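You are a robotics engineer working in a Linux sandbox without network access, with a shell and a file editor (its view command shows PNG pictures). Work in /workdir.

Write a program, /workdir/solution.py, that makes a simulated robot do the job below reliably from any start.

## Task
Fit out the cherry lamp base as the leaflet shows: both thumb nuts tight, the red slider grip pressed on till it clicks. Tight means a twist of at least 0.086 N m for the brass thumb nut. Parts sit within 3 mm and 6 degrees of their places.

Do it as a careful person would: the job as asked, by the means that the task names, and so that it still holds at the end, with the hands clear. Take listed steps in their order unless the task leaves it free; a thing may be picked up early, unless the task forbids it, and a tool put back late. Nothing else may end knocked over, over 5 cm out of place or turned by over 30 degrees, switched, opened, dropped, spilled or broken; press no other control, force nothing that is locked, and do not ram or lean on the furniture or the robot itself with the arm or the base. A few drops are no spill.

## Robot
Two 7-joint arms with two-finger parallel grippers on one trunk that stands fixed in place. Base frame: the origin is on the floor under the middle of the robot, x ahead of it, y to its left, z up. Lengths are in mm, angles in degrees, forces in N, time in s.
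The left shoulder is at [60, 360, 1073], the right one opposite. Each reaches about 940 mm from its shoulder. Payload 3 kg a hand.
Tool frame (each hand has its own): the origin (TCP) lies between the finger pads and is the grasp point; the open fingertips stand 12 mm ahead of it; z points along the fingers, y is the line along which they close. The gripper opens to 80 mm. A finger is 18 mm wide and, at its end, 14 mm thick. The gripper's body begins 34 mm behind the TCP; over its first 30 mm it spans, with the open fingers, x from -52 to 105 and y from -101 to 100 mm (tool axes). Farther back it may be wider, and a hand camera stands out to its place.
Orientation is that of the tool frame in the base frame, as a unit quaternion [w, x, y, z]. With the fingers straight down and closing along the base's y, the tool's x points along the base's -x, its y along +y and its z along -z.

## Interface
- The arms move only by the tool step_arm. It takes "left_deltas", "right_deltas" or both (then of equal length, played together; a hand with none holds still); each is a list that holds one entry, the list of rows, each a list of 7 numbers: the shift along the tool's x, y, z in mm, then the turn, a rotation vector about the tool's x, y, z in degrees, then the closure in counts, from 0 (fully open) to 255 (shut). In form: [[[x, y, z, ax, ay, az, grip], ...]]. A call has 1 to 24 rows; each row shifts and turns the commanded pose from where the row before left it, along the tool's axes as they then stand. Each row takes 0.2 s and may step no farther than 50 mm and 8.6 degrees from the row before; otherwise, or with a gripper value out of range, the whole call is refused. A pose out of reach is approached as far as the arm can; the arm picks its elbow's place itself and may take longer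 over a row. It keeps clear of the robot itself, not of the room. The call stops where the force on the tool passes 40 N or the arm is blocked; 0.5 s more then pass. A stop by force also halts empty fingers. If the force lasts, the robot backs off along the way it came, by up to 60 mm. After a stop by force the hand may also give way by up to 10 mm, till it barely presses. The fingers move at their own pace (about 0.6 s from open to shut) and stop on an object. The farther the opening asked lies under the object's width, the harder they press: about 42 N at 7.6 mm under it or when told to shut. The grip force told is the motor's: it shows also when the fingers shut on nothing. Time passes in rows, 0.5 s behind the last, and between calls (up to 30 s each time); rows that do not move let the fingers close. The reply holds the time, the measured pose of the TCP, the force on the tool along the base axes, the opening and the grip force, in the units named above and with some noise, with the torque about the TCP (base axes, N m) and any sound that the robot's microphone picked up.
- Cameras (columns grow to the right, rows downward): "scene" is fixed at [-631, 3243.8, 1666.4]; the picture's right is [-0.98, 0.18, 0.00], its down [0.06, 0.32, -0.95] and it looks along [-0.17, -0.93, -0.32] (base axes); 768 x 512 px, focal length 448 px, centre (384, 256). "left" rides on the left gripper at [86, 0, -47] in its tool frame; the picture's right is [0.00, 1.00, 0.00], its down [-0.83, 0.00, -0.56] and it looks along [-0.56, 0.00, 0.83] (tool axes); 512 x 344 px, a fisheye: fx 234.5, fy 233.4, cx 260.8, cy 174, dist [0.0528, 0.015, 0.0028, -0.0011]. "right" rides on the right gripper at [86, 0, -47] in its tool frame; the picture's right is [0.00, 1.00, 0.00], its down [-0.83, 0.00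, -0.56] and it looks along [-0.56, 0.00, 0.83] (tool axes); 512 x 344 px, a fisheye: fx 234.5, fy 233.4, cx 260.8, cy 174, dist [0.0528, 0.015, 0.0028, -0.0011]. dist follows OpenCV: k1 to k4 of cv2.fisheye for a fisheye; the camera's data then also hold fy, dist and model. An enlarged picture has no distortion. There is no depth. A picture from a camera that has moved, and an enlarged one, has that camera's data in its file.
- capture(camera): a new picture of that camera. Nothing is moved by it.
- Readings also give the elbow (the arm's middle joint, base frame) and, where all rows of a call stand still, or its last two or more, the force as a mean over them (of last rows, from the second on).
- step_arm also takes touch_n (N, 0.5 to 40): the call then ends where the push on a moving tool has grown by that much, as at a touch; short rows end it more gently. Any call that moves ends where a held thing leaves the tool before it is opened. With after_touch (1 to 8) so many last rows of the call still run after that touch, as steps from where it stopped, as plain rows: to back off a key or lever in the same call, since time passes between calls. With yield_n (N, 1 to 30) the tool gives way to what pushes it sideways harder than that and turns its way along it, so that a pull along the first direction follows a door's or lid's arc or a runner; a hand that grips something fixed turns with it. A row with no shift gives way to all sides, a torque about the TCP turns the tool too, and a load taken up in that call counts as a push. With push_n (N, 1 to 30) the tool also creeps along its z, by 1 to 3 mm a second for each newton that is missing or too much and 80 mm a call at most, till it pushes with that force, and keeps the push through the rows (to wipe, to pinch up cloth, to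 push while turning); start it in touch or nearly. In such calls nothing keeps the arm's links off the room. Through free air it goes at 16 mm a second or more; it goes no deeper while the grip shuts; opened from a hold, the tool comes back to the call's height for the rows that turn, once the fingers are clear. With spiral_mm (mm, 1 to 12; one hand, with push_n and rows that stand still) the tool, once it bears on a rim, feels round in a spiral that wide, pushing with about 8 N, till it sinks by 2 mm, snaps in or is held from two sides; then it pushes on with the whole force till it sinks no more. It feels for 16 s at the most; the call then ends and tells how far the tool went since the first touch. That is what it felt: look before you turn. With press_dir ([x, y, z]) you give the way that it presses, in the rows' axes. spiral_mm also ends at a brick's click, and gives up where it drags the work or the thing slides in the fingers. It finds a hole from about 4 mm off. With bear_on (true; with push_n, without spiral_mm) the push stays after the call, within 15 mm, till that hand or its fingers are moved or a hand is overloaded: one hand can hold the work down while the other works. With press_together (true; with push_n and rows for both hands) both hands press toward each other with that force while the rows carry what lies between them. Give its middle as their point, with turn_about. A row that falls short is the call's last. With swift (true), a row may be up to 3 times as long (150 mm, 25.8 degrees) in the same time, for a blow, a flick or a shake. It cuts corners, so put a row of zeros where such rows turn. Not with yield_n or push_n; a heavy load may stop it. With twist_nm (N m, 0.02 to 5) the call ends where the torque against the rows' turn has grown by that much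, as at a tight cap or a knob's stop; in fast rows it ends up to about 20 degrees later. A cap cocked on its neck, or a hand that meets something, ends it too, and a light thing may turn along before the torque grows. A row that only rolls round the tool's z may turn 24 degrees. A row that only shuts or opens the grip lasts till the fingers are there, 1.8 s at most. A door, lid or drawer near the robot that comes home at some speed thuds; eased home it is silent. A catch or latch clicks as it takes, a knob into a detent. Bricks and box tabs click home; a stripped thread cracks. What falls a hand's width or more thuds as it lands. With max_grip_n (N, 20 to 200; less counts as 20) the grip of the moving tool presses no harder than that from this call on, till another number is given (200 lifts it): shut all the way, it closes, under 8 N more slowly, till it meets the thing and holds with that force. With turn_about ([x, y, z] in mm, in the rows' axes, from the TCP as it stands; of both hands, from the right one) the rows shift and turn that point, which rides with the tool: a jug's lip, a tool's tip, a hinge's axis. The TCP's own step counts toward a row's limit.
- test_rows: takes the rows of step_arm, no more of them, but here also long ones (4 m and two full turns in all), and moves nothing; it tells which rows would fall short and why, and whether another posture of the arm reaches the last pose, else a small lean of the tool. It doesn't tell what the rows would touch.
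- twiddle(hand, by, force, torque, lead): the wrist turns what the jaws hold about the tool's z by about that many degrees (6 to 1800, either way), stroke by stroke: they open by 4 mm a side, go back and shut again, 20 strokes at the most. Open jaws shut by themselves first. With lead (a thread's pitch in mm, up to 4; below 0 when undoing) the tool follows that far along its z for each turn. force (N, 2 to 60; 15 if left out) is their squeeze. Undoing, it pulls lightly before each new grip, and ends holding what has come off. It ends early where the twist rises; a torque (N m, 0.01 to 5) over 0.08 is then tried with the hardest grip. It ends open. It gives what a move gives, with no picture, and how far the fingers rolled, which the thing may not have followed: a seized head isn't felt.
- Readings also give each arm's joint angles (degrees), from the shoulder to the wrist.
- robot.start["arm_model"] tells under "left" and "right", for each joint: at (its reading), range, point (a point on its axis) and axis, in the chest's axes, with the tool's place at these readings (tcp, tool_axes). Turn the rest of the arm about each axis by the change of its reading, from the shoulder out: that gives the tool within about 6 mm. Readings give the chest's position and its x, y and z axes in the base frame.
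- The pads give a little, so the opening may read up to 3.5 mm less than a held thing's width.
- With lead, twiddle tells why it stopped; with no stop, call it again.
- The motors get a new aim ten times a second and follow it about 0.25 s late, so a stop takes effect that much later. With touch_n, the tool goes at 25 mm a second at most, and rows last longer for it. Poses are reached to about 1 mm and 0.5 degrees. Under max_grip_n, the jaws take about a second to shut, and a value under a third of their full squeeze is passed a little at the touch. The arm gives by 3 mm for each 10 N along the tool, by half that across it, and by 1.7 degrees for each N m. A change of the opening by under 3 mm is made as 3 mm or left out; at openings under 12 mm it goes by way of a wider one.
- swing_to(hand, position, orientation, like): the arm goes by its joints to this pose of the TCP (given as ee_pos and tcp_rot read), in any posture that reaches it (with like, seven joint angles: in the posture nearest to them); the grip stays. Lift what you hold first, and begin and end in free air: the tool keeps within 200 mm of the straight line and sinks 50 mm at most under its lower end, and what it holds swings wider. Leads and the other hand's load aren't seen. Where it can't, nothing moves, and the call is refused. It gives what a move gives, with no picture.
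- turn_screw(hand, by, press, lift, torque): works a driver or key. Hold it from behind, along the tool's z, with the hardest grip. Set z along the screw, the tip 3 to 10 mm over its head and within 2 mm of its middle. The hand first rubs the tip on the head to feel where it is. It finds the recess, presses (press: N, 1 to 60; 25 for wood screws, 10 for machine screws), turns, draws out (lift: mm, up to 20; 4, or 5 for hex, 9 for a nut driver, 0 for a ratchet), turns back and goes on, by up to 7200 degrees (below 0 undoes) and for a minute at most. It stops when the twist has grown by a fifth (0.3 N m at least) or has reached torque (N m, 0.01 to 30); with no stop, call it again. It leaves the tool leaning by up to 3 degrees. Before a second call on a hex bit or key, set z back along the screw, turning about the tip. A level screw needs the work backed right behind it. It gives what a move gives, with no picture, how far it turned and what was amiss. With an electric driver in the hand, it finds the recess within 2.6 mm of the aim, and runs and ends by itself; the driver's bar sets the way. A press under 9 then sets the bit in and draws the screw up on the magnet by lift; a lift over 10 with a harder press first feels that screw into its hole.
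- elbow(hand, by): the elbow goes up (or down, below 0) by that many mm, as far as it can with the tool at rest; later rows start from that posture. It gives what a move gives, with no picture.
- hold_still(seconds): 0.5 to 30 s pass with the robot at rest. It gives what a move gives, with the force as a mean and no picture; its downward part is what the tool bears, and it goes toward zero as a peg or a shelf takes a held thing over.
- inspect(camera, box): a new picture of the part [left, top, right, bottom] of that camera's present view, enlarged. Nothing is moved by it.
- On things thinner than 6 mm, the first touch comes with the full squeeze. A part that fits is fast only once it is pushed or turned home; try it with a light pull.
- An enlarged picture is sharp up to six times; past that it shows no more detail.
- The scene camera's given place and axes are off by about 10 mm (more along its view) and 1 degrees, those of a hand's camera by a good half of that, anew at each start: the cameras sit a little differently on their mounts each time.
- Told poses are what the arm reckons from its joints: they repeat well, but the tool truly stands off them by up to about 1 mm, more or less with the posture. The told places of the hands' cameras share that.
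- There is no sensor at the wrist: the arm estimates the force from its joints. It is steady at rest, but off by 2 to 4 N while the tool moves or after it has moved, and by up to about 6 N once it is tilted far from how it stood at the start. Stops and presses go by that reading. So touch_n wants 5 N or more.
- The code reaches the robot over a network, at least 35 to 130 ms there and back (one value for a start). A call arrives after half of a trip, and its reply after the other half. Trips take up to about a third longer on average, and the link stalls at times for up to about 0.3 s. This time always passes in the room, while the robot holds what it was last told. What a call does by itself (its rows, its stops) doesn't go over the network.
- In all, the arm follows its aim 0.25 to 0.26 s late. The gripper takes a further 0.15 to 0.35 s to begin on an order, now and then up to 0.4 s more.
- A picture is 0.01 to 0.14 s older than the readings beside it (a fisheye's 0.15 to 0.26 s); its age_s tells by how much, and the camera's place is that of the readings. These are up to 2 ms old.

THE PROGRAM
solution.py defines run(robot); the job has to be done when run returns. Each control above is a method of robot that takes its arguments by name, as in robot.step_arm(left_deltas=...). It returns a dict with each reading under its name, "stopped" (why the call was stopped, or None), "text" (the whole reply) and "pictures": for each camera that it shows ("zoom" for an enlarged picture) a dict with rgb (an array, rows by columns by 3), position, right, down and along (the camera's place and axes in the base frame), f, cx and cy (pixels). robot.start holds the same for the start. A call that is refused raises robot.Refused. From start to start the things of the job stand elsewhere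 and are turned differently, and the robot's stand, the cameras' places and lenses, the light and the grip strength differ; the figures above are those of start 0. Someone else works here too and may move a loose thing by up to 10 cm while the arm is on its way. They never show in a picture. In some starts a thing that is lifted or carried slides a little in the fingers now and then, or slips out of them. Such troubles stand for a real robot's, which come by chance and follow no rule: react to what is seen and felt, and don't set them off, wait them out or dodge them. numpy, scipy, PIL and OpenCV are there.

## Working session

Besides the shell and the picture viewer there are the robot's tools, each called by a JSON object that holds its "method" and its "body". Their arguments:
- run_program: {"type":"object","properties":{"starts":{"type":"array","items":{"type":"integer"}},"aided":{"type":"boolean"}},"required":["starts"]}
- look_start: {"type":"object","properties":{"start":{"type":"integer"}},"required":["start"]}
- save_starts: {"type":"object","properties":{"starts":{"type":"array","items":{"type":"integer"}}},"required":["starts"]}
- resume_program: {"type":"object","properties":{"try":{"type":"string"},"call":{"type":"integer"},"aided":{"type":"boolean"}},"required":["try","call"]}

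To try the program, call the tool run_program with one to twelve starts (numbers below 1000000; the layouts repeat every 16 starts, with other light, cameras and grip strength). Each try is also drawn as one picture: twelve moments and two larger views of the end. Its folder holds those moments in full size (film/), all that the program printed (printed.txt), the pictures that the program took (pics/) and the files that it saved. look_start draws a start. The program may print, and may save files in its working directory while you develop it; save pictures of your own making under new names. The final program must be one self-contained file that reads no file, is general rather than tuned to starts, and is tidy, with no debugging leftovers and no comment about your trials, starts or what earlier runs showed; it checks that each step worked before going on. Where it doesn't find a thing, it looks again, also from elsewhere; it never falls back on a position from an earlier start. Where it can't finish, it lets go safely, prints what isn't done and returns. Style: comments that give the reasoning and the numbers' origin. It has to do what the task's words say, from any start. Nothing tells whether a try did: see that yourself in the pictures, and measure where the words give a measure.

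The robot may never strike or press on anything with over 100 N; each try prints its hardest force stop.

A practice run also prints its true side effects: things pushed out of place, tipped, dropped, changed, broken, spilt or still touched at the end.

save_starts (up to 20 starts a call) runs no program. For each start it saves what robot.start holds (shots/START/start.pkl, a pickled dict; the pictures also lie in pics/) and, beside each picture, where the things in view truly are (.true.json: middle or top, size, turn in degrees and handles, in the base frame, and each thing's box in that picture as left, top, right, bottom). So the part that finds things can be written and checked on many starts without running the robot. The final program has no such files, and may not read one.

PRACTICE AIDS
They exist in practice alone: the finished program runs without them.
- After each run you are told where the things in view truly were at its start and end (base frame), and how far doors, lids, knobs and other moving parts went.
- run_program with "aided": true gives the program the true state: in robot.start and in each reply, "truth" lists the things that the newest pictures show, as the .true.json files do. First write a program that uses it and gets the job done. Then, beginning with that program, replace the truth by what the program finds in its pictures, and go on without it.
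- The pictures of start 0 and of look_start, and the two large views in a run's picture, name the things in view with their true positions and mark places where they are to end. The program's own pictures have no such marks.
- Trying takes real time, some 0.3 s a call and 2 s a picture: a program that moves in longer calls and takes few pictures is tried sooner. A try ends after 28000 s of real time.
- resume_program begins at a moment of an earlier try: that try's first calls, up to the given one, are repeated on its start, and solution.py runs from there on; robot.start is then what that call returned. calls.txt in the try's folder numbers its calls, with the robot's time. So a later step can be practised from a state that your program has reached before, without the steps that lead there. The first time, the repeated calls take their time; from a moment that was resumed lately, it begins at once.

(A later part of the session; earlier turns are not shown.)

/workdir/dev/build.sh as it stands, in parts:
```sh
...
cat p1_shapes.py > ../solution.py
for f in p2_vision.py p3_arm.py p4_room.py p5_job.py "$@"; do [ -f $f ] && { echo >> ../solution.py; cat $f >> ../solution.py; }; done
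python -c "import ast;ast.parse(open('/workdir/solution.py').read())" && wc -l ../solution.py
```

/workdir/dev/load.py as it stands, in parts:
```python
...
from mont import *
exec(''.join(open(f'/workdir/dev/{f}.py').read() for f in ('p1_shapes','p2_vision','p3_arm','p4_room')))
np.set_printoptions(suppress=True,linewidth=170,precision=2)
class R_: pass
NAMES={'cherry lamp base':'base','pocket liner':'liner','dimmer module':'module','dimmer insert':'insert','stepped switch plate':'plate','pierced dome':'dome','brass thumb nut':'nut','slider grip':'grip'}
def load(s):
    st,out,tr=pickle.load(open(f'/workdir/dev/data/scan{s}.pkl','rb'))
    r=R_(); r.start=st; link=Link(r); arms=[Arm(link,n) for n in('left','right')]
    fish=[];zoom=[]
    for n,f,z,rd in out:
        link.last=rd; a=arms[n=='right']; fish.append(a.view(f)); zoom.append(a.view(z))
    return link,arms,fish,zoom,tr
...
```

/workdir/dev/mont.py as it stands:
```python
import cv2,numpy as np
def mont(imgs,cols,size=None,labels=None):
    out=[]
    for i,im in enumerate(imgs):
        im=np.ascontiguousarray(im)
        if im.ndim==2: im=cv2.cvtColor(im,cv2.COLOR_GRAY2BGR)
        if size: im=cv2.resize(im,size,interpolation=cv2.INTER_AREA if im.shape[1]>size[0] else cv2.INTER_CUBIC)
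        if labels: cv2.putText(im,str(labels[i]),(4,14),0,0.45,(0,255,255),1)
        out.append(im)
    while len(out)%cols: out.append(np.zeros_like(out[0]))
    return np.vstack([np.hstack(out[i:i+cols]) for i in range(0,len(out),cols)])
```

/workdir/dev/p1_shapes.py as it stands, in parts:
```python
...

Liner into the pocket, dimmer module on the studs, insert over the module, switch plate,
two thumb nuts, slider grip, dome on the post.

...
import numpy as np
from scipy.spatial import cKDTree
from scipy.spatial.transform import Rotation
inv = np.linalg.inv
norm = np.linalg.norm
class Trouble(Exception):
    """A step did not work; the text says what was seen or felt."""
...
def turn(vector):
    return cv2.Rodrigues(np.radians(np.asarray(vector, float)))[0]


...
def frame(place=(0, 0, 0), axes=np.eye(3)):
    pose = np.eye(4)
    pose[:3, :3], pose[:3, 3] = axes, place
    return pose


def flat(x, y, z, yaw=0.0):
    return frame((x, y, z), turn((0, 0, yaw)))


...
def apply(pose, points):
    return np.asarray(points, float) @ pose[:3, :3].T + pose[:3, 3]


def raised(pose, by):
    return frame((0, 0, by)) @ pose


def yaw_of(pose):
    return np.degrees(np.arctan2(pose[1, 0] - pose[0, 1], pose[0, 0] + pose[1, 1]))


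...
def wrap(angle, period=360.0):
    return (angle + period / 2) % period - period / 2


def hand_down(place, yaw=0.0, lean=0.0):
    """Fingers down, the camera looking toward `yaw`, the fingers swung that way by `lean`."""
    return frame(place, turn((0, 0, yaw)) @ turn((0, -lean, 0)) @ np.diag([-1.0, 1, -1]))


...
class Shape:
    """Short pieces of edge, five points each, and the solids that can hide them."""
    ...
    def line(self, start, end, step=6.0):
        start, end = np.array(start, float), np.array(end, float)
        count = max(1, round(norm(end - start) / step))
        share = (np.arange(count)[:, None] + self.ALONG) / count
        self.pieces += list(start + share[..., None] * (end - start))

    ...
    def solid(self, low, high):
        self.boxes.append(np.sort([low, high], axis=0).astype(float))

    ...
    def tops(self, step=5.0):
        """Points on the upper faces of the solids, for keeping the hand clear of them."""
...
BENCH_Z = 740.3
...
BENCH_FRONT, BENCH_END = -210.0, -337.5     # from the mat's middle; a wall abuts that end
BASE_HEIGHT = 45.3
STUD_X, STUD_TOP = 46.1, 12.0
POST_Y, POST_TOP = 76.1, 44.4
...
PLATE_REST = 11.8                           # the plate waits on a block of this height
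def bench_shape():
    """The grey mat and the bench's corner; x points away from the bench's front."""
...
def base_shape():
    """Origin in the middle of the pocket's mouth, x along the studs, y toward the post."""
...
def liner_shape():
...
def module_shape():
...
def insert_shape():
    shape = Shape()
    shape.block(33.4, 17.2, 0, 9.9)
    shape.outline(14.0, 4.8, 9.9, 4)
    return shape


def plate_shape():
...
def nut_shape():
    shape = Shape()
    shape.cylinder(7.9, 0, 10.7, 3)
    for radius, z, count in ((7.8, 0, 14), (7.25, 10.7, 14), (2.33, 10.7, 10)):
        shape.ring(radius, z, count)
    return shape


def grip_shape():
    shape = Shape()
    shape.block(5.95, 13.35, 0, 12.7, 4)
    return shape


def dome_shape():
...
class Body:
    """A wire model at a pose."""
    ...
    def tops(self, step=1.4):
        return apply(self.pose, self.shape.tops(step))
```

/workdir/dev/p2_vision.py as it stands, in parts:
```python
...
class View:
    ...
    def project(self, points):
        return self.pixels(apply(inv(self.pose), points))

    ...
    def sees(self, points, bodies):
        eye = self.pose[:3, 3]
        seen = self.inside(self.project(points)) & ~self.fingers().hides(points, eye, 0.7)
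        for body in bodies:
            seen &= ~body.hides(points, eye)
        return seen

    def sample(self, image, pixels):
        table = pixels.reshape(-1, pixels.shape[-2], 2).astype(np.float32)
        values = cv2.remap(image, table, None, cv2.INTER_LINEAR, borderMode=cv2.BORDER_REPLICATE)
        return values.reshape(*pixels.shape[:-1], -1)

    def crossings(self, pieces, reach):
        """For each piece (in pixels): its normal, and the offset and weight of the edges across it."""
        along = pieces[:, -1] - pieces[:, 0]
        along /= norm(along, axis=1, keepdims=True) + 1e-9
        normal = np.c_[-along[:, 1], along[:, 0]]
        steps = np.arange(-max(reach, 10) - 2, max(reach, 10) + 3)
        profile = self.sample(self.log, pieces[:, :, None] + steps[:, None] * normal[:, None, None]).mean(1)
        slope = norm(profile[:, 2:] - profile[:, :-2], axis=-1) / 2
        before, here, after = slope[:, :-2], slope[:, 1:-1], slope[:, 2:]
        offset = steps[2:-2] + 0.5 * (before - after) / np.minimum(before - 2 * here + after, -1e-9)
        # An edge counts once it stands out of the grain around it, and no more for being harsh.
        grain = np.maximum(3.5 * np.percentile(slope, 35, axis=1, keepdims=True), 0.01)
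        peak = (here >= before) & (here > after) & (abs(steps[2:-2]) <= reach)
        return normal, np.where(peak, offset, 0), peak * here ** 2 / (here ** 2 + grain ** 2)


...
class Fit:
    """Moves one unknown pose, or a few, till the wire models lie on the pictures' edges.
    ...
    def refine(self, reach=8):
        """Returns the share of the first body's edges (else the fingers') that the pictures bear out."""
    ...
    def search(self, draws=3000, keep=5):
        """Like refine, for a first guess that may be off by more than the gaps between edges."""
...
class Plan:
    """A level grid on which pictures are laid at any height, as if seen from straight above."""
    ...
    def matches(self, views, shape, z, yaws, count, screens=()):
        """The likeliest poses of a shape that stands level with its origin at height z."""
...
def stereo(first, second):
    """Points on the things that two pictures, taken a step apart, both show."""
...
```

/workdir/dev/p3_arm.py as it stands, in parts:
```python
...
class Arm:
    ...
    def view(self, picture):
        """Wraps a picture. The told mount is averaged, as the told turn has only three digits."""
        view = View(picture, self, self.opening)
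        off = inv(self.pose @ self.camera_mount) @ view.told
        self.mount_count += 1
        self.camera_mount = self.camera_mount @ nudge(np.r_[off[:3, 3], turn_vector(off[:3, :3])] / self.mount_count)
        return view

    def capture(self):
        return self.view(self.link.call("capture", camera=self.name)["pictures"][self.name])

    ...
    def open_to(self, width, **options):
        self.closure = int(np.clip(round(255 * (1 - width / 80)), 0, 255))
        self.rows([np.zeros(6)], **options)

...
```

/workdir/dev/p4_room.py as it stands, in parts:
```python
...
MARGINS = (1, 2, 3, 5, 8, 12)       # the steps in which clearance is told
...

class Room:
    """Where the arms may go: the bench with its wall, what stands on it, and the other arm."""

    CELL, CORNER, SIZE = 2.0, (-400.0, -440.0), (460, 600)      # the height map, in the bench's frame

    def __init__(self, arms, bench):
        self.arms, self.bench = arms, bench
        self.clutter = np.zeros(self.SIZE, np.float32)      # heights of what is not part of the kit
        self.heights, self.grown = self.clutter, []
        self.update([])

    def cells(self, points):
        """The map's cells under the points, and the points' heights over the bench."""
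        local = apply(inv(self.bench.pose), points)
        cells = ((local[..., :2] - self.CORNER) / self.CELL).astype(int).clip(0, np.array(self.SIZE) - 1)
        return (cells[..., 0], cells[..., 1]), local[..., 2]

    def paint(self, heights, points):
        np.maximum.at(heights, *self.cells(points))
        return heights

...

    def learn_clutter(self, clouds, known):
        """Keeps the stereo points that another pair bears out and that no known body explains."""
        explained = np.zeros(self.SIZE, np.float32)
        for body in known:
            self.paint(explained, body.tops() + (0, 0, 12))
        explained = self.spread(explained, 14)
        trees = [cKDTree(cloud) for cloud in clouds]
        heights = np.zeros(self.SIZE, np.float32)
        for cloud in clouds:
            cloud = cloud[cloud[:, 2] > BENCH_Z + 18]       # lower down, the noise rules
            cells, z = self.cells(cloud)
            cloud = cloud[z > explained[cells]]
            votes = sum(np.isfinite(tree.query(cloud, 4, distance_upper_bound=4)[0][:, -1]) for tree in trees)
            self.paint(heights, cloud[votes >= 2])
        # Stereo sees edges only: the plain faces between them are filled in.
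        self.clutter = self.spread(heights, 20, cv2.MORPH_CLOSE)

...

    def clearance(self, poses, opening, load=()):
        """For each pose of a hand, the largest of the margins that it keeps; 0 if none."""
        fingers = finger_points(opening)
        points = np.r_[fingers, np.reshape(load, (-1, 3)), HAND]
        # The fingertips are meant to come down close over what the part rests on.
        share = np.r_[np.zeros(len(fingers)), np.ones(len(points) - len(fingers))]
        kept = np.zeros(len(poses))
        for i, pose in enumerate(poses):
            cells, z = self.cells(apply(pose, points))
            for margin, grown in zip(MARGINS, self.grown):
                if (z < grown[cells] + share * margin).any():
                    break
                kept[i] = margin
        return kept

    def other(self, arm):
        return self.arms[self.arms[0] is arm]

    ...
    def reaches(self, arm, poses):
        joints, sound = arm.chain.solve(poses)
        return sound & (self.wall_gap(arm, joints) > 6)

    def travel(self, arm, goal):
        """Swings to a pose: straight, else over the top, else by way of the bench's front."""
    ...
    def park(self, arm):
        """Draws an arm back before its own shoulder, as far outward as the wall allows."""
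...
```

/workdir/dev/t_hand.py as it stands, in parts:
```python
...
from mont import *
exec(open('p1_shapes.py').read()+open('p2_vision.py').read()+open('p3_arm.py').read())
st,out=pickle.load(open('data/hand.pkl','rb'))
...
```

View /workdir/dev/v.png

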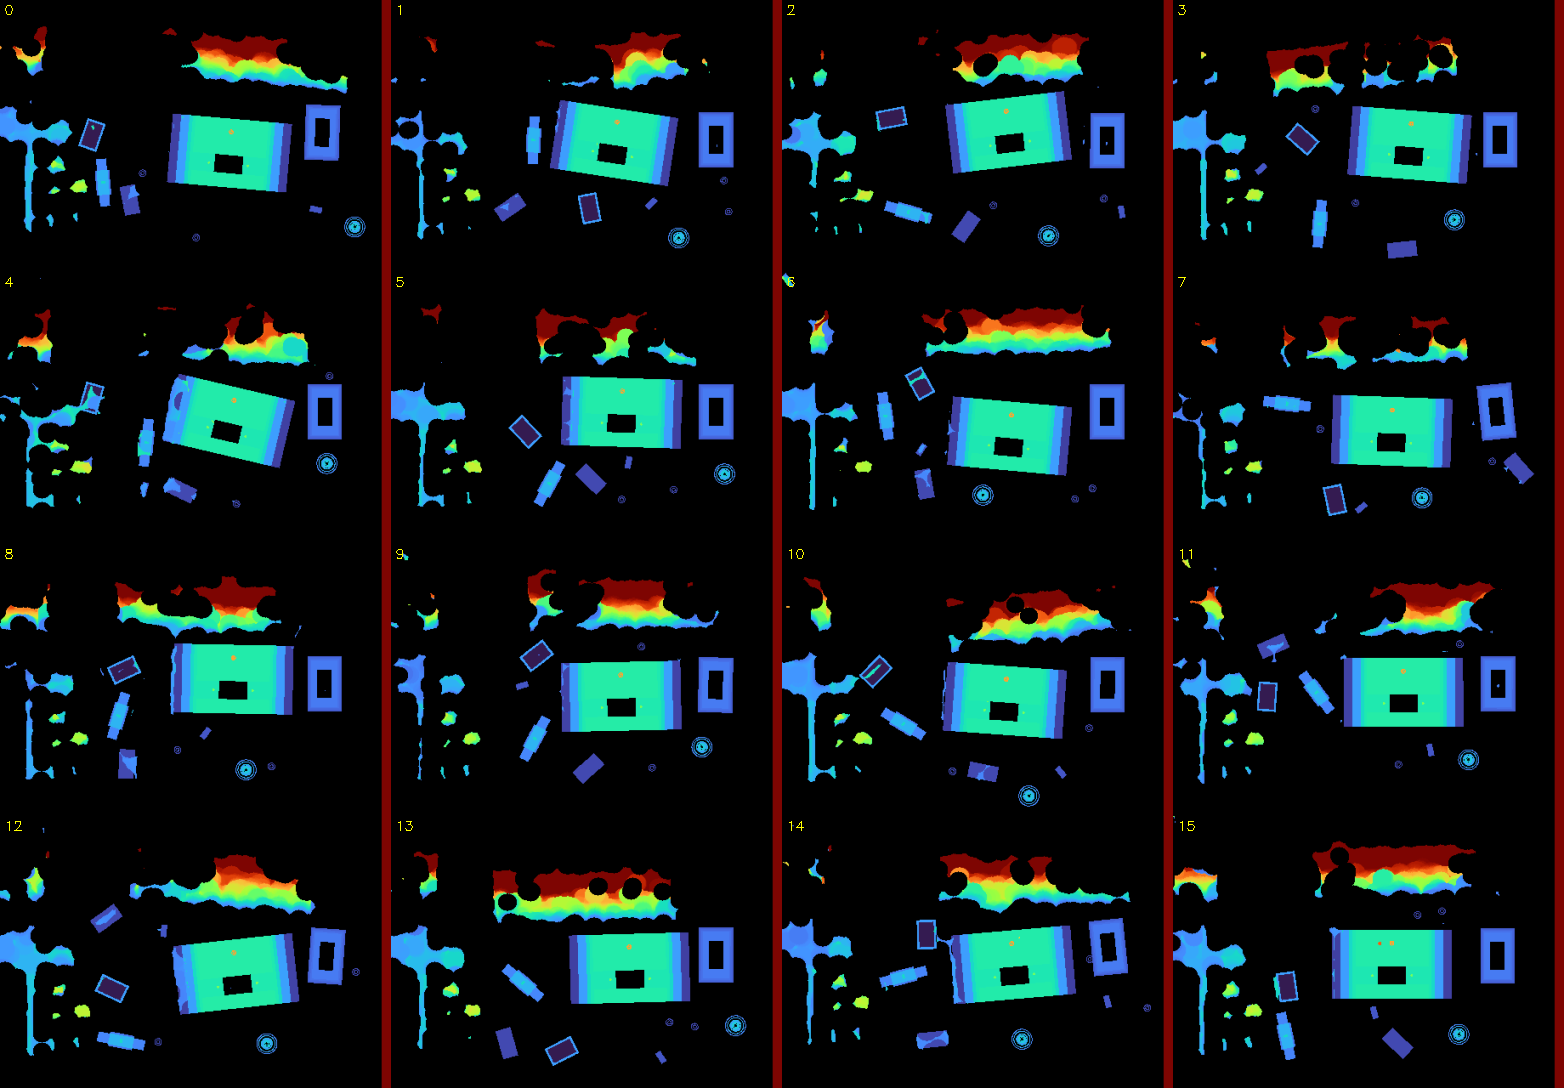

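```bash
cd /workdir/dev; python - <<'E'
s=open('p4_room.py').read()
a=s.index('    def learn_clutter('); b=s.index('    def clearance(')
s=s[:a]+'''    def learn(self, clouds):
        """Takes in the points of several stereo pairs."""
        clouds = [cloud[cloud[:, 2] > BENCH_Z + 18] for cloud in clouds]    # lower down, the noise rules
        self.boards = np.zeros(self.SIZE, np.float32)
        while True:
            board = leaning_board(np.concatenate(clouds))
            if board is None:
                break
            pose, stretches = board
            up = np.arange(0, 320, 1.2)
            for x in stretches:
                self.paint(self.boards, apply(pose, np.c_[x + 0 * up, up, 0 * up + 2]))
            clouds = [cloud[(abs(on[:, 2]) > 20) | (abs(on[:, :1] - stretches[::8]).min(1) > 15)]
                      for cloud in clouds for on in [apply(inv(pose), cloud)]]
        trees = [cKDTree(cloud) for cloud in clouds]
        self.clutter = np.zeros(self.SIZE, np.float32)
        for cloud in clouds:        # a point counts where another pair bears it out
            votes = sum(np.isfinite(tree.query(cloud, 4, distance_upper_bound=4)[0][:, -1]) for tree in trees)
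            self.paint(self.clutter, cloud[votes >= 2] + (0, 0, 3))

    def footprint(self, body, margin):
        rows, columns = self.cells(body.tops(5))[0]
        mask = cv2.fillConvexPoly(np.zeros(self.SIZE, np.uint8), cv2.convexHull(np.c_[columns, rows].astype(np.int32)), 1)
        return self.spread(mask, margin) > 0

    def update(self, bodies):
        """Draws the map anew, with these bodies on it."""
        # Stereo sees edges only: the plain faces between them are filled in.
        self.heights = np.maximum(self.spread(self.clutter, 16, cv2.MORPH_CLOSE), self.boards)
        for body in bodies:
            self.paint(self.heights, body.tops())
        self.heights[:, :int((BENCH_END - self.CORNER[1]) / self.CELL)] = 2000
        self.grown = [self.spread(self.heights, margin) for margin in MARGINS]

'''+s[b:]
s=s.replace('''        self.heights, self.grown = self.clutter, []
''','''        self.boards = np.zeros(self.SIZE, np.float32)       # heights of the leaflets
        self.heights, self.grown = self.clutter, []
''')
s=s.replace('''class Room:''','''def leaning_board(points):
    """The largest steep plane among the points, as a leaflet on its stand is.

    Returns its pose (x along its foot, y up its face) and the x at which it stands, or None.
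    """
    points = points[points[:, 2] > BENCH_Z + 50]
    if len(points) < 3000:
        return None
    random = np.random.default_rng(0)
    some = points[random.integers(len(points), size=3000)]
    a, b, c = some[:1500].reshape(3, -1, 3)
    normals = np.cross(b - a, c - a)
    normals /= norm(normals, axis=1, keepdims=True) + 1e-9
    near = abs(some @ normals.T - (a * normals).sum(1)) < 6
    counts = near.sum(0) * (abs(normals[:, 2]) > 0.2) * (abs(normals[:, 2]) < 0.75)
    on = some[near[:, counts.argmax()]]
    if counts.max() * len(points) / len(some) < 2500 or np.ptp(np.percentile(on[:, 2], (5, 95))) < 70:
        return None
    for _ in range(3):
        middle = on.mean(0)
        normal = np.linalg.svd(on - middle, full_matrices=False)[2][2]
        on = points[abs((points - middle) @ normal) < 8]
    normal *= np.sign(normal[2])
    along = np.cross((0, 0, 1), normal) / norm(normal[:2])
    up = np.cross(normal, along)
    pose = frame(middle - up * (middle[2] - BENCH_Z) / up[2], np.column_stack([along, up, normal]))
    counts, bounds = np.histogram(apply(inv(pose), on)[:, 0], np.arange(-1000, 1001))
    stands = ndimage.binary_closing(ndimage.uniform_filter1d(counts, 5) >= 3, np.ones(80))
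    return (pose, bounds[:-1][stands]) if stands.any() else None


class Room:''')
open('p4_room.py','w').write(s)
s=open('p1_shapes.py').read()
s=s.replace("from scipy.spatial import cKDTree","from scipy import ndimage\nfrom scipy.spatial import cKDTree")
open('p1_shapes.py','w').write(s)
E
cat > p5_job.py <<'E'

# ------------------------------------------------------------------------------ the kit

LEANS = (0, -5, 5, -10, 10, -15, 15, -20, 20, -26, 26, -33, 33, -40, 40)
HOVER = 65.0        # this far over a grasp, the part lies in the middle of the camera's picture
LEVEL = (3, 3, 0.3, 0.05, 0.05, 3)      # spread of a pose that is known to stand level


def plain(red, blue):
    return abs(red) < 0.2 and abs(blue) < 0.25


class Part(Body):
    """A part of the kit.

    `widths` are what the fingers close on, across its y and across its x; a round part has one.
    `tip` is how far over its underside the fingertips hold it, `seat` its place in the lamp
    base's frame. `colour` judges log(red / green) and log(blue / green), the mat being grey.
    """

    def __init__(self, name, shape, widths, tip, seat, colour=plain, rest=0.0):
        super().__init__(shape)
        self.name, self.tip, self.seat, self.colour, self.rest = name, tip, frame(seat), colour, rest
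        self.round = len(widths) == 1
        self.yaws = np.arange(0, 360, 15 if self.round else 90)
        self.widths = np.resize(widths, len(self.yaws))
        self.height = shape.tops()[:, 2].max()
        self.done = False
        self.misses = []        # places where a closer look did not find it

    def grasp(self, yaw, lean):
        """The tool's pose in the part's frame: the pads' last 8 mm bear on its middle."""
        angle = np.radians(abs(lean))
        return hand_down((0, 0, self.tip + 4 * np.cos(angle) + 7 * np.sin(angle)), yaw, lean) @ frame((0, 0, -8))

    def turns(self):
        """The turns about its upright axis that leave it as it was."""
        return self.yaws if self.round else np.array([0, 180])

    def spread(self, spread):
        return np.array(spread, float) * (1, 1, 1, 1, 1, 1e-3 if self.round else 1)


def kit():
    """The parts in the leaflet's order."""
    def nut(side):
        return Part("thumb nut", nut_shape(), (15.8,), 4.5, (side * STUD_X, 0, 7.5),
                    lambda red, blue: blue < -0.08 and red - blue > 0.12 and red < 0.45)
    return [Part("pocket liner", liner_shape(), (42.6, np.nan), 18.0, (0, 0, -29.5), lambda red, blue: blue - red > 0.22),
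            Part("dimmer module", module_shape(), (24.1, np.nan), 23.5, (0, 0, -21.8)),
            Part("dimmer insert", insert_shape(), (34.4, np.nan), 2.5, (0, 0, 0.5)),
            Part("switch plate", plate_shape(), (73.0, np.nan), 2.2, (0, 0, 0), rest=PLATE_REST),
            nut(-1), nut(1),
            Part("slider grip", grip_shape(), (26.7, 11.9), 3.5, (0, 0, 11), lambda red, blue: red > 0.2 and blue > -0.2),
            Part("pierced dome", dome_shape(), (47.2,), 8.0, (0, POST_Y, 0))]


def jaws_for(width):
    """The opening with which the fingers come down round a part."""
    return min(width + 12, 76.4)


# ------------------------------------------------------------------------------ finding things

class Survey:
    """Finds the bench, the lamp base and the parts, and keeps the room's map up to date."""

    def __init__(self, arms, parts):
        self.arms, self.parts = arms, parts
        self.base = Body(base_shape())
        self.fixtures = []
        self.white = {}
        for arm in arms:
            Fit([], [], camera=(4, 4, 4, 0.6, 0.6, 0.6), finger_views=[arm.first_view]).search()
        self.room = Room(arms, self.find_bench())

    def find_bench(self):
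        views = [arm.first_view for arm in self.arms]
        for roll in (30, -60, 0):
            plan = Plan(flat(0, 0, BENCH_Z), (250, 1250), (-850, 850), 4.0)
            score, pose = plan.matches(views, bench_shape(), 0, np.arange(-70, 71), 1)[0]
            if score > 0.38:
                bench = Body(bench_shape(), pose)
                Fit(views, [(bench, (6, 6, 0.1, 0.01, 0.01, 1))]).refine()
                return bench
            for arm in self.arms:       # turning on the spot is all that is safe while the wall is unknown
                arm.line(arm.aim @ flat(0, 0, 0, roll))
                views.append(arm.capture())
        raise Trouble("the bench with the grey mat is not to be seen")

    def bodies(self, but=None):
        return [body for body in [self.base, *self.fixtures, *self.parts] if body.pose is not None and body is not but]

    def scan(self, from_behind):
        """Pictures all along the bench, 80 mm apart: a wide and an enlarged one from each place."""
        bench = self.room.bench.pose
        heading, lean, xs = (180, -15, range(110, -61, -20)) if from_behind else (0, 0, range(-65, -166, -20))
        stations = {arm: [] for arm in self.arms}
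        for y in range(-170, 471, 80):
            poses = [bench @ hand_down((x, y, 285), heading, lean) for x in xs]
            arm = min(self.arms, key=lambda arm: norm(arm.chain.shoulder - poses[0][:3, 3]))
            stations[arm] += [pose for pose, ok in zip(poses, self.room.reaches(arm, poses)) if ok][:1]
        wide, close = [], []
        for arm in self.arms[::-1]:
            if stations[arm]:
                self.room.park(self.room.other(arm))
                arm.open_to(80)
            for pose in stations[arm]:
                self.room.travel(arm, pose)
                wide.append(arm.capture())
                close.append(arm.zoom((131, 0, 381, 250)))      # all that the fingers leave free
        return wide, close

    def sweep(self):
        """Looks the bench over from the front, and from behind if something is still missing."""
        loose = [part for part in self.parts if not part.done]
        for part in loose:
            part.pose = None
        for from_behind in (False, True):
            wide, close = self.scan(from_behind)
            if not self.find_base(close):
                continue
            if not self.white:
                self.calibrate(close, wide)
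            if not from_behind or not self.room.clutter.any():
                self.room.learn([stereo(a, b) for a, b in zip(wide, wide[1:]) if a.arm is b.arm])
            self.find_parts(close, [part for part in loose if part.pose is None])
            for body in self.bodies():
                self.room.clutter[self.room.footprint(body, 10)] = 0
            self.room.update(self.bodies())
            if all(part.pose is not None for part in loose):
                break
        if self.base.pose is None:
            raise Trouble("the lamp base is not to be seen")

    def move_base(self, pose):
        """What is fitted already goes with the base."""
        for part in self.parts:
            if part.done:
                part.pose = pose @ inv(self.base.pose) @ part.pose
        self.base.pose = pose

    def find_base(self, views):
        plan = Plan(self.room.bench.pose, (-230, 260), (-340, 340), 2.0)
        score, pose = plan.matches(views, self.base.shape, BASE_HEIGHT, np.arange(-180, 180, 2), 1)[0]
        if score > 0.27:
            base = Body(self.base.shape, pose)
            Fit(views, [(base, LEVEL)]).refine()
            if self.base.pose is None or norm(apply(inv(self.base.pose) @ base.pose, (60, 0, 0)) - (60, 0, 0)) > 4:
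                self.move_base(base.pose)
        return self.base.pose is not None

    def calibrate(self, views, finger_views):
        """The cameras sit a little differently each time: the base and the fingers tell how."""
        spread = LEVEL
        mat = apply(self.room.bench.pose, [(x, y, 0) for x in range(-150, 150, 15) for y in range(-280, 281, 15)])
        for arm in sorted(self.arms, key=lambda arm: norm(arm.chain.shoulder - self.base.pose[:3, 3])):
            mine = [view for view in views if view.arm is arm] or [arm.first_view]
            Fit(mine, [(self.base, spread)], camera=(2, 2, 2, 0.6, 0.6, 0.6),
                finger_views=[arm.first_view] + [view for view in finger_views if view.arm is arm][:2]).refine(10)
            spread = np.divide(LEVEL, 20)       # the nearer arm has settled where the base is
            grey = np.concatenate([view.colours(mat, [self.base]) for view in mine + [arm.first_view]])
            self.white[arm] = np.median(grey[grey.mean(1) >= np.median(grey.mean(1))], axis=0)
        Fit(views, [(self.room.bench, (6, 6, 0.1, 0.01, 0.01, 1))]).refine(12)

    def coloured_like(self, part, body, views):
        """Whether the body has the part's colour in the picture that shows it best lit."""
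        points = body.tops(3)
        seen = [np.median(colours, axis=0) - self.white[view.arm] for view in views
                for colours in [view.colours(points, [self.base])] if len(colours) > len(points) / 3]
        if not seen:
            return False
        red, green, blue = max(seen, key=np.mean)
        return part.colour(red - green, blue - green)

    def find_parts(self, views, parts):
        """Larger parts first, since the small ones' outlines also fit details of the large."""
        plan = Plan(self.room.bench.pose, (-230, 260), (-340, 480), 1.5)
        for part in sorted(parts, key=lambda part: -np.ptp(part.shape.tops(), axis=0).max()):
            taken = np.any([self.room.footprint(body, 2) for body in self.bodies() if body not in self.fixtures], axis=0)
            yaws = [0] if part.round else np.arange(0, 180, 110 / np.ptp(part.shape.tops()[:, 0]) + 1)
            found = []
            for rest in {0.0, part.rest}:
                for score, pose in plan.matches(views, part.shape, rest, yaws, 10, [self.base]):
                    body = Body(part.shape, pose)
                    under = self.room.footprint(body, 0)
                    if score < 0.2 or taken[under].mean() > 0.2 or np.median(self.room.clutter[under]) > part.height + rest + 22:
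                        continue
                    score += Fit(views, [(body, part.spread(LEVEL))], self.bodies()).refine(4)
                    score -= 0.15 * sum(norm(place - body.pose[:3, 3]) < 10 for place in part.misses)
                    if score > 0.62 and self.coloured_like(part, body, views):
                        found.append((score, body.pose))
            log('found', part.name, [(round(s, 2), p[:3, 3].round()) for s, p in found])
            if found:
                part.pose = max(found, key=lambda find: find[0])[1]
                if part.pose[2, 3] > BENCH_Z + 6 and not self.fixtures:
                    block = Shape()
                    block.solid((-55, -32, -PLATE_REST), (55, 32, 0))
                    self.fixtures.append(Body(block, part.pose))


# ------------------------------------------------------------------------------ planning

class Planner:
    """Chooses arm and grasp such that the hand has room both where a part is and where it goes."""

    def __init__(self, survey):
        self.survey, self.room = survey, survey.room

    def merits(self, arm, part, pose, leans=LEANS, jaws=jaws_for):
        """For each yaw and lean of the hand on the part at this pose: its clearance, or -inf."""
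        hands = np.array([pose @ part.grasp(yaw, lean) for yaw in part.yaws for lean in leans])
        widths = np.repeat(part.widths, len(leans))
        merit = np.full(len(hands), -np.inf)
        sound = np.isfinite(widths)
        for lift in (0, HOVER):
            if sound.any():
                sound[sound] = self.room.reaches(arm, raised(hands[sound], lift))
        for width in set(widths[sound]):
            some = sound & (widths == width)
            kept = self.room.clearance(hands[some], jaws(width))
            merit[some] = np.where(kept > 0, 4 * np.log(kept.clip(1)), -np.inf)
        # Upright is the surest hold; and from the robot's side the camera has the best light.
        facing = -hands[:, :2, 0] @ self.room.bench.pose[:2, 0]
        merit += 0.5 * facing - 0.12 * np.abs(np.tile(leans, len(part.yaws)))
        return merit.reshape(len(part.yaws), len(leans))

    def carry(self, part, here, there):
        """Pairs the merits at both ends; returns the merit, the grasp's numbers and the part's turn."""
        shifts = np.searchsorted(part.yaws, part.turns())
        both = np.array([np.minimum(here, np.roll(there, -shift, 0)) + 0.2 * (here + np.roll(there, -shift, 0))
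                         for shift in shifts])
        turned, yaw, lean = np.unravel_index(both.argmax(), both.shape)
        return both.max(), yaw, lean, part.turns()[turned]

    def spots(self, part):
        """Free places on the mat, the roomiest first."""
        room = self.room
        free = ndimage.distance_transform_edt(room.heights < 1) * room.CELL
        places = apply(room.bench.pose, [(x, y, 0) for x in range(-160, 131, 15) for y in range(-220, 271, 15)])
        gaps = free[room.cells(places)[0]] - norm(part.shape.tops()[:, :2], axis=1).max()
        chosen = []
        for place, gap in sorted(zip(places, gaps), key=lambda pair: -pair[1]):
            if gap > 8 and all(norm(place - other) > 45 for other in chosen):
                chosen.append(place)
        return chosen[:16]

    def plan(self, part, seat):
        """Returns the arm, the grasp, its width, and the pose that the part is to be brought to.

        That is its seat or, where no grasp serves at both ends, a place on the mat to change over.
        """
        self.room.update(self.survey.bodies(part))
        arms = self.survey.arms
        here = {arm: self.merits(arm, part, part.pose) for arm in arms}
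        there = {arm: self.merits(arm, part, seat) for arm in arms}
        if part.name == "thumb nut":        # it is screwed on about the tool's axis
            for merit in there.values():
                merit[:, 1:] = -np.inf
        ways = [(*self.carry(part, here[arm], there[arm]), arm, seat) for arm in arms]
        if max(way[0] for way in ways) < 2:
            heading = yaw_of(self.room.bench.pose)
            for place in self.spots(part):
                for yaw in [0] if part.round else (0, 45, 90, 135):
                    spot = flat(*place, heading + yaw)
                    between = {arm: self.merits(arm, part, spot) for arm in arms}
                    onward = max(self.carry(part, between[arm], there[arm])[0] for arm in arms)
                    for arm in arms:
                        merit, *way = self.carry(part, here[arm], between[arm])
                        ways.append((min(merit, onward) + 0.1 * onward - 3, *way, arm, spot))
                if max(way[0] for way in ways) > 1.2 * max(merit.max() for merit in here.values()) - 3:
                    break
        merit, yaw, lean, turned, arm, goal = max(ways, key=lambda way: way[0])
        if merit == -np.inf:
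            raise Trouble(f"no hand has the room and the reach to take the {part.name} to its place")
        grasp = part.grasp(part.yaws[yaw], LEANS[lean])
        log('plan', part.name, arm.name, 'merit', round(merit, 1), 'yaw', round(wrap(yaw_of(part.pose) + part.yaws[yaw])), 'lean', LEANS[lean],
            'clear', self.room.clearance([part.pose @ grasp, goal @ flat(0, 0, 0, turned) @ grasp], jaws_for(part.widths[yaw])),
            'to', 'seat' if goal is seat else goal[:2, 3].round(), round(wrap(yaw_of(goal) + turned + part.yaws[yaw])))
        return arm, grasp, part.widths[yaw], goal @ flat(0, 0, 0, turned), goal is seat
E
python - <<'E'
s=open('/workdir/dev/p2_vision.py').read()
s=s.replace('''    def crossings(self''','''    def colours(self, points, bodies):
        points = points[self.sees(points, bodies)]
        return self.sample(self.log, self.project(points)[None])[0] if len(points) else np.zeros((0, 3))

    def crossings(self''')
open('/workdir/dev/p2_vision.py','w').write(s)
s=open('/workdir/dev/load.py').read()
s=s.replace("'p4_room')","'p4_room','p5_job')")+"log=print\n"
open('/workdir/dev/load.py','w').write(s)
E
cat > t_plan.py <<'E'
from load import *
ims=[]
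for s in map(int,sys.argv[1:]):
    link,arms,fish,zoom,tr=load(s); t0=time.time(); print('=====',s)
    parts=kit(); sv=Survey(arms,parts); sv.scan=lambda b:(fish,zoom)
    import load as L_; L_.log=lambda *a:None
    sv.sweep(); L_.log=print
    for p in parts:
        T=[t for t in tr if t['name'].split()[-1]==p.name.split()[-1]]
        if p.pose is None:
            T=[t for t in T if all(q.pose is None or norm(q.pose[:2,3]-t['centre'][:2])>8 for q in parts)]
            print('MISSING',p.name,[t['centre'] for t in T]); p.pose=flat(*T[0]['centre'][:2],BENCH_Z,T[0]['yaw'])
        elif min(norm(p.pose[:2,3]-t['centre'][:2]) for t in T)>4: print('WRONG',p.name,p.pose[:3,3],[t['centre'] for t in T])
    sv.room.update(sv.bodies())
    H=sv.room.heights[::-1,::-1][60:380,100:560]
    im=cv2.applyColorMap((H.clip(0,127)*2).astype(np.uint8),cv2.COLORMAP_TURBO); im[H<1]=0; ims.append(im)
    pl=Planner(sv); t1=time.time()
    for p in parts:
        try:
            for _ in range(3):
                arm,g,w,goal,final=pl.plan(p,sv.base.pose@p.seat); p.pose=goal
                if final: break
        except Trouble as e: print('TROUBLE',e); p.pose=sv.base.pose@p.seat
        p.done=True
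    print('times',round(t1-t0,1),round(time.time()-t1,1))
cv2.imwrite(f'v{sys.argv[1]}.png',mont(ims,4,(391,272),sys.argv[1:]))
E
export OMP_NUM_THREADS=1; (python t_plan.py 0 1 2 3 4 5 6 7 > o1.txt 2>&1 & python t_plan.py 8 9 10 11 12 13 14 15 > o2.txt 2>&1; wait); cat o1.txt o2.txt | grep -v "lean 0 clear \[\(8\|12\)\..*to seat" | cut -c1-150
```

```text
===== 0
TROUBLE no hand has the room and the reach to take the pocket liner to its place
TROUBLE no hand has the room and the reach to take the dimmer module to its place
plan dimmer insert right merit 8.2 yaw 11 lean 10 clear [12.  5.] to seat 85
plan pierced dome right merit 5.5 yaw 60 lean -40 clear [12.  8.] to seat -65
times 13.2 9.8
===== 1
TROUBLE no hand has the room and the reach to take the pocket liner to its place
plan dimmer module right merit 6.5 yaw -2 lean 20 clear [12.  5.] to seat 81
plan dimmer insert right merit 8.2 yaw -55 lean -10 clear [12.  5.] to seat 81
plan slider grip right merit 13.2 yaw 42 lean 5 clear [12. 12.] to seat 81
times 13.0 7.2
===== 2
TROUBLE no hand has the room and the reach to take the pocket liner to its place
plan dimmer insert right merit 8.2 yaw -35 lean -10 clear [12.  5.] to seat -83
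TROUBLE no hand has the room and the reach to take the switch plate to its place
plan pierced dome right merit 11.8 yaw 0 lean 5 clear [12.  8.] to seat 7
times 12.7 9.1
===== 3
TROUBLE no hand has the room and the reach to take the pocket liner to its place
plan dimmer insert right merit 8.1 yaw -84 lean -10 clear [12.  5.] to seat 86
plan thumb nut left merit 6.2 yaw 165 lean -33 clear [12. 12.] to [562.   8.] 0
plan slider grip left merit 5.3 yaw -50 lean -5 clear [ 3. 12.] to [562.   8.] 0
times 12.5 7.6
===== 4
TROUBLE no hand has the room and the reach to take the pocket liner to its place
plan dimmer insert right merit 7.5 yaw 64 lean 10 clear [5. 5.] to seat 77
plan thumb nut right merit 2.4 yaw 45 lean 10 clear [ 2. 12.] to [ 561. -128.] 0
times 13.1 5.6
===== 5
TROUBLE no hand has the room and the reach to take the pocket liner to its place
plan dimmer insert right merit 7.4 yaw 46 lean 10 clear [5. 5.] to seat 88
plan slider grip right merit 10.6 yaw -10 lean 10 clear [8. 8.] to seat -2
plan pierced dome right merit 10.1 yaw 0 lean 15 clear [12.  8.] to seat -2
times 13.0 5.9
===== 6
TROUBLE no hand has the room and the reach to take the pocket liner to its place
plan dimmer module right merit 6.2 yaw 7 lean 20 clear [8. 5.] to seat 85
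plan dimmer insert right merit 8.2 yaw 11 lean 10 clear [12.  5.] to seat 85
times 13.3 4.5
===== 7
TROUBLE no hand has the room and the reach to take the pocket liner to its place
plan dimmer module left merit 5.0 yaw 83 lean -40 clear [8. 8.] to seat 88
plan dimmer insert right merit 6.2 yaw 41 lean -33 clear [8. 8.] to seat 88
plan thumb nut right merit 12.2 yaw -75 lean 0 clear [ 8. 12.] to seat -62
times 13.3 5.9
===== 8
WRONG pocket liner [822.82  55.15 740.5 ] [[824.0, 60.0, 753.0]]
WRONG dimmer module [714.7   69.2  740.89] [[716.0, 73.0, 760.0]]
TROUBLE no hand has the room and the reach to take the pocket liner to its place
plan dimmer insert right merit 8.1 yaw -3 lean 10 clear [12.  5.] to seat 89
plan slider grip right merit 10.5 yaw -39 lean 10 clear [8. 8.] to seat -1
plan pierced dome right merit 11.8 yaw 0 lean 5 clear [12.  8.] to seat -1
times 13.1 6.6
===== 9
WRONG thumb nut [651.95 220.01 740.35] [[595.0, -262.0, 745.0], [880.0, -236.0, 745.0]]
TROUBLE no hand has the room and the reach to take the pocket liner to its place
plan dimmer insert right merit 8.1 yaw -48 lean -10 clear [12.  5.] to seat -89
plan thumb nut left merit 6.9 yaw -30 lean 10 clear [ 5. 12.] to [561.  22.] 0
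plan slider grip right merit 11.5 yaw 19 lean 15 clear [12. 12.] to seat 91
times 12.9 6.3
===== 10
MISSING thumb nut [[636.0, -48.0, 745.0]]
MISSING pierced dome [[579.0, -228.0, 758.0]]
TROUBLE no hand has the room and the reach to take the pocket liner to its place
plan dimmer module right merit 6.5 yaw 60 lean 5 clear [12.  3.] to seat 86
plan dimmer insert right merit 6.2 yaw 79 lean 0 clear [3. 3.] to seat 86
plan pierced dome right merit 11.8 yaw 6 lean 5 clear [12.  8.] to seat -4
times 15.4 5.4
===== 11
TROUBLE no hand has the room and the reach to take the pocket liner to its place
plan dimmer module right merit 6.5 yaw 37 lean 5 clear [12.  3.] to seat -90
TROUBLE no hand has the room and the reach to take the dimmer insert to its place
TROUBLE no hand has the room and the reach to take the thumb nut to its place
times 13.3 16.7
===== 12
TROUBLE no hand has the room and the reach to take the pocket liner to its place
plan dimmer insert left merit 5.2 yaw 126 lean -40 clear [12.  8.] to seat 96
plan thumb nut right merit 10.9 yaw -90 lean 5 clear [12. 12.] to [561.  23.] 0
TROUBLE no hand has the room and the reach to take the slider grip to its place
times 12.9 14.0
===== 13
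TROUBLE no hand has the room and the reach to take the pocket liner to its place
plan dimmer insert left merit 8.0 yaw -119 lean -10 clear [12.  5.] to seat -43
TROUBLE no hand has the room and the reach to take the switch plate to its place
plan pierced dome left merit 10.1 yaw -15 lean 15 clear [12.  8.] to seat 47
times 12.3 7.2
===== 14
MISSING thumb nut [[764.0, -371.0, 745.0]]
TROUBLE no hand has the room and the reach to take the pocket liner to its place
plan dimmer insert right merit 8.1 yaw -83 lean -10 clear [12.  5.] to seat -85
TROUBLE no hand has the room and the reach to take the thumb nut to its place
plan thumb nut right merit 5.2 yaw -81 lean 0 clear [2. 8.] to seat 5
times 15.0 9.4
===== 15
MISSING thumb nut [[888.0, -224.0, 745.0]]
TROUBLE no hand has the room and the reach to take the pocket liner to its place
plan dimmer insert right merit 8.1 yaw 46 lean -10 clear [12.  5.] to seat -90
plan switch plate right merit 4.8 yaw 0 lean 0 clear [2. 3.] to seat -90
plan thumb nut right merit -3.4 yaw 180 lean -20 clear [ 1. 12.] to [561.  22.] 0
TROUBLE no hand has the room and the reach to take the thumb nut to its place
plan slider grip right merit 8.9 yaw 16 lean 20 clear [8. 8.] to seat 0
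times 15.0 12.5
```

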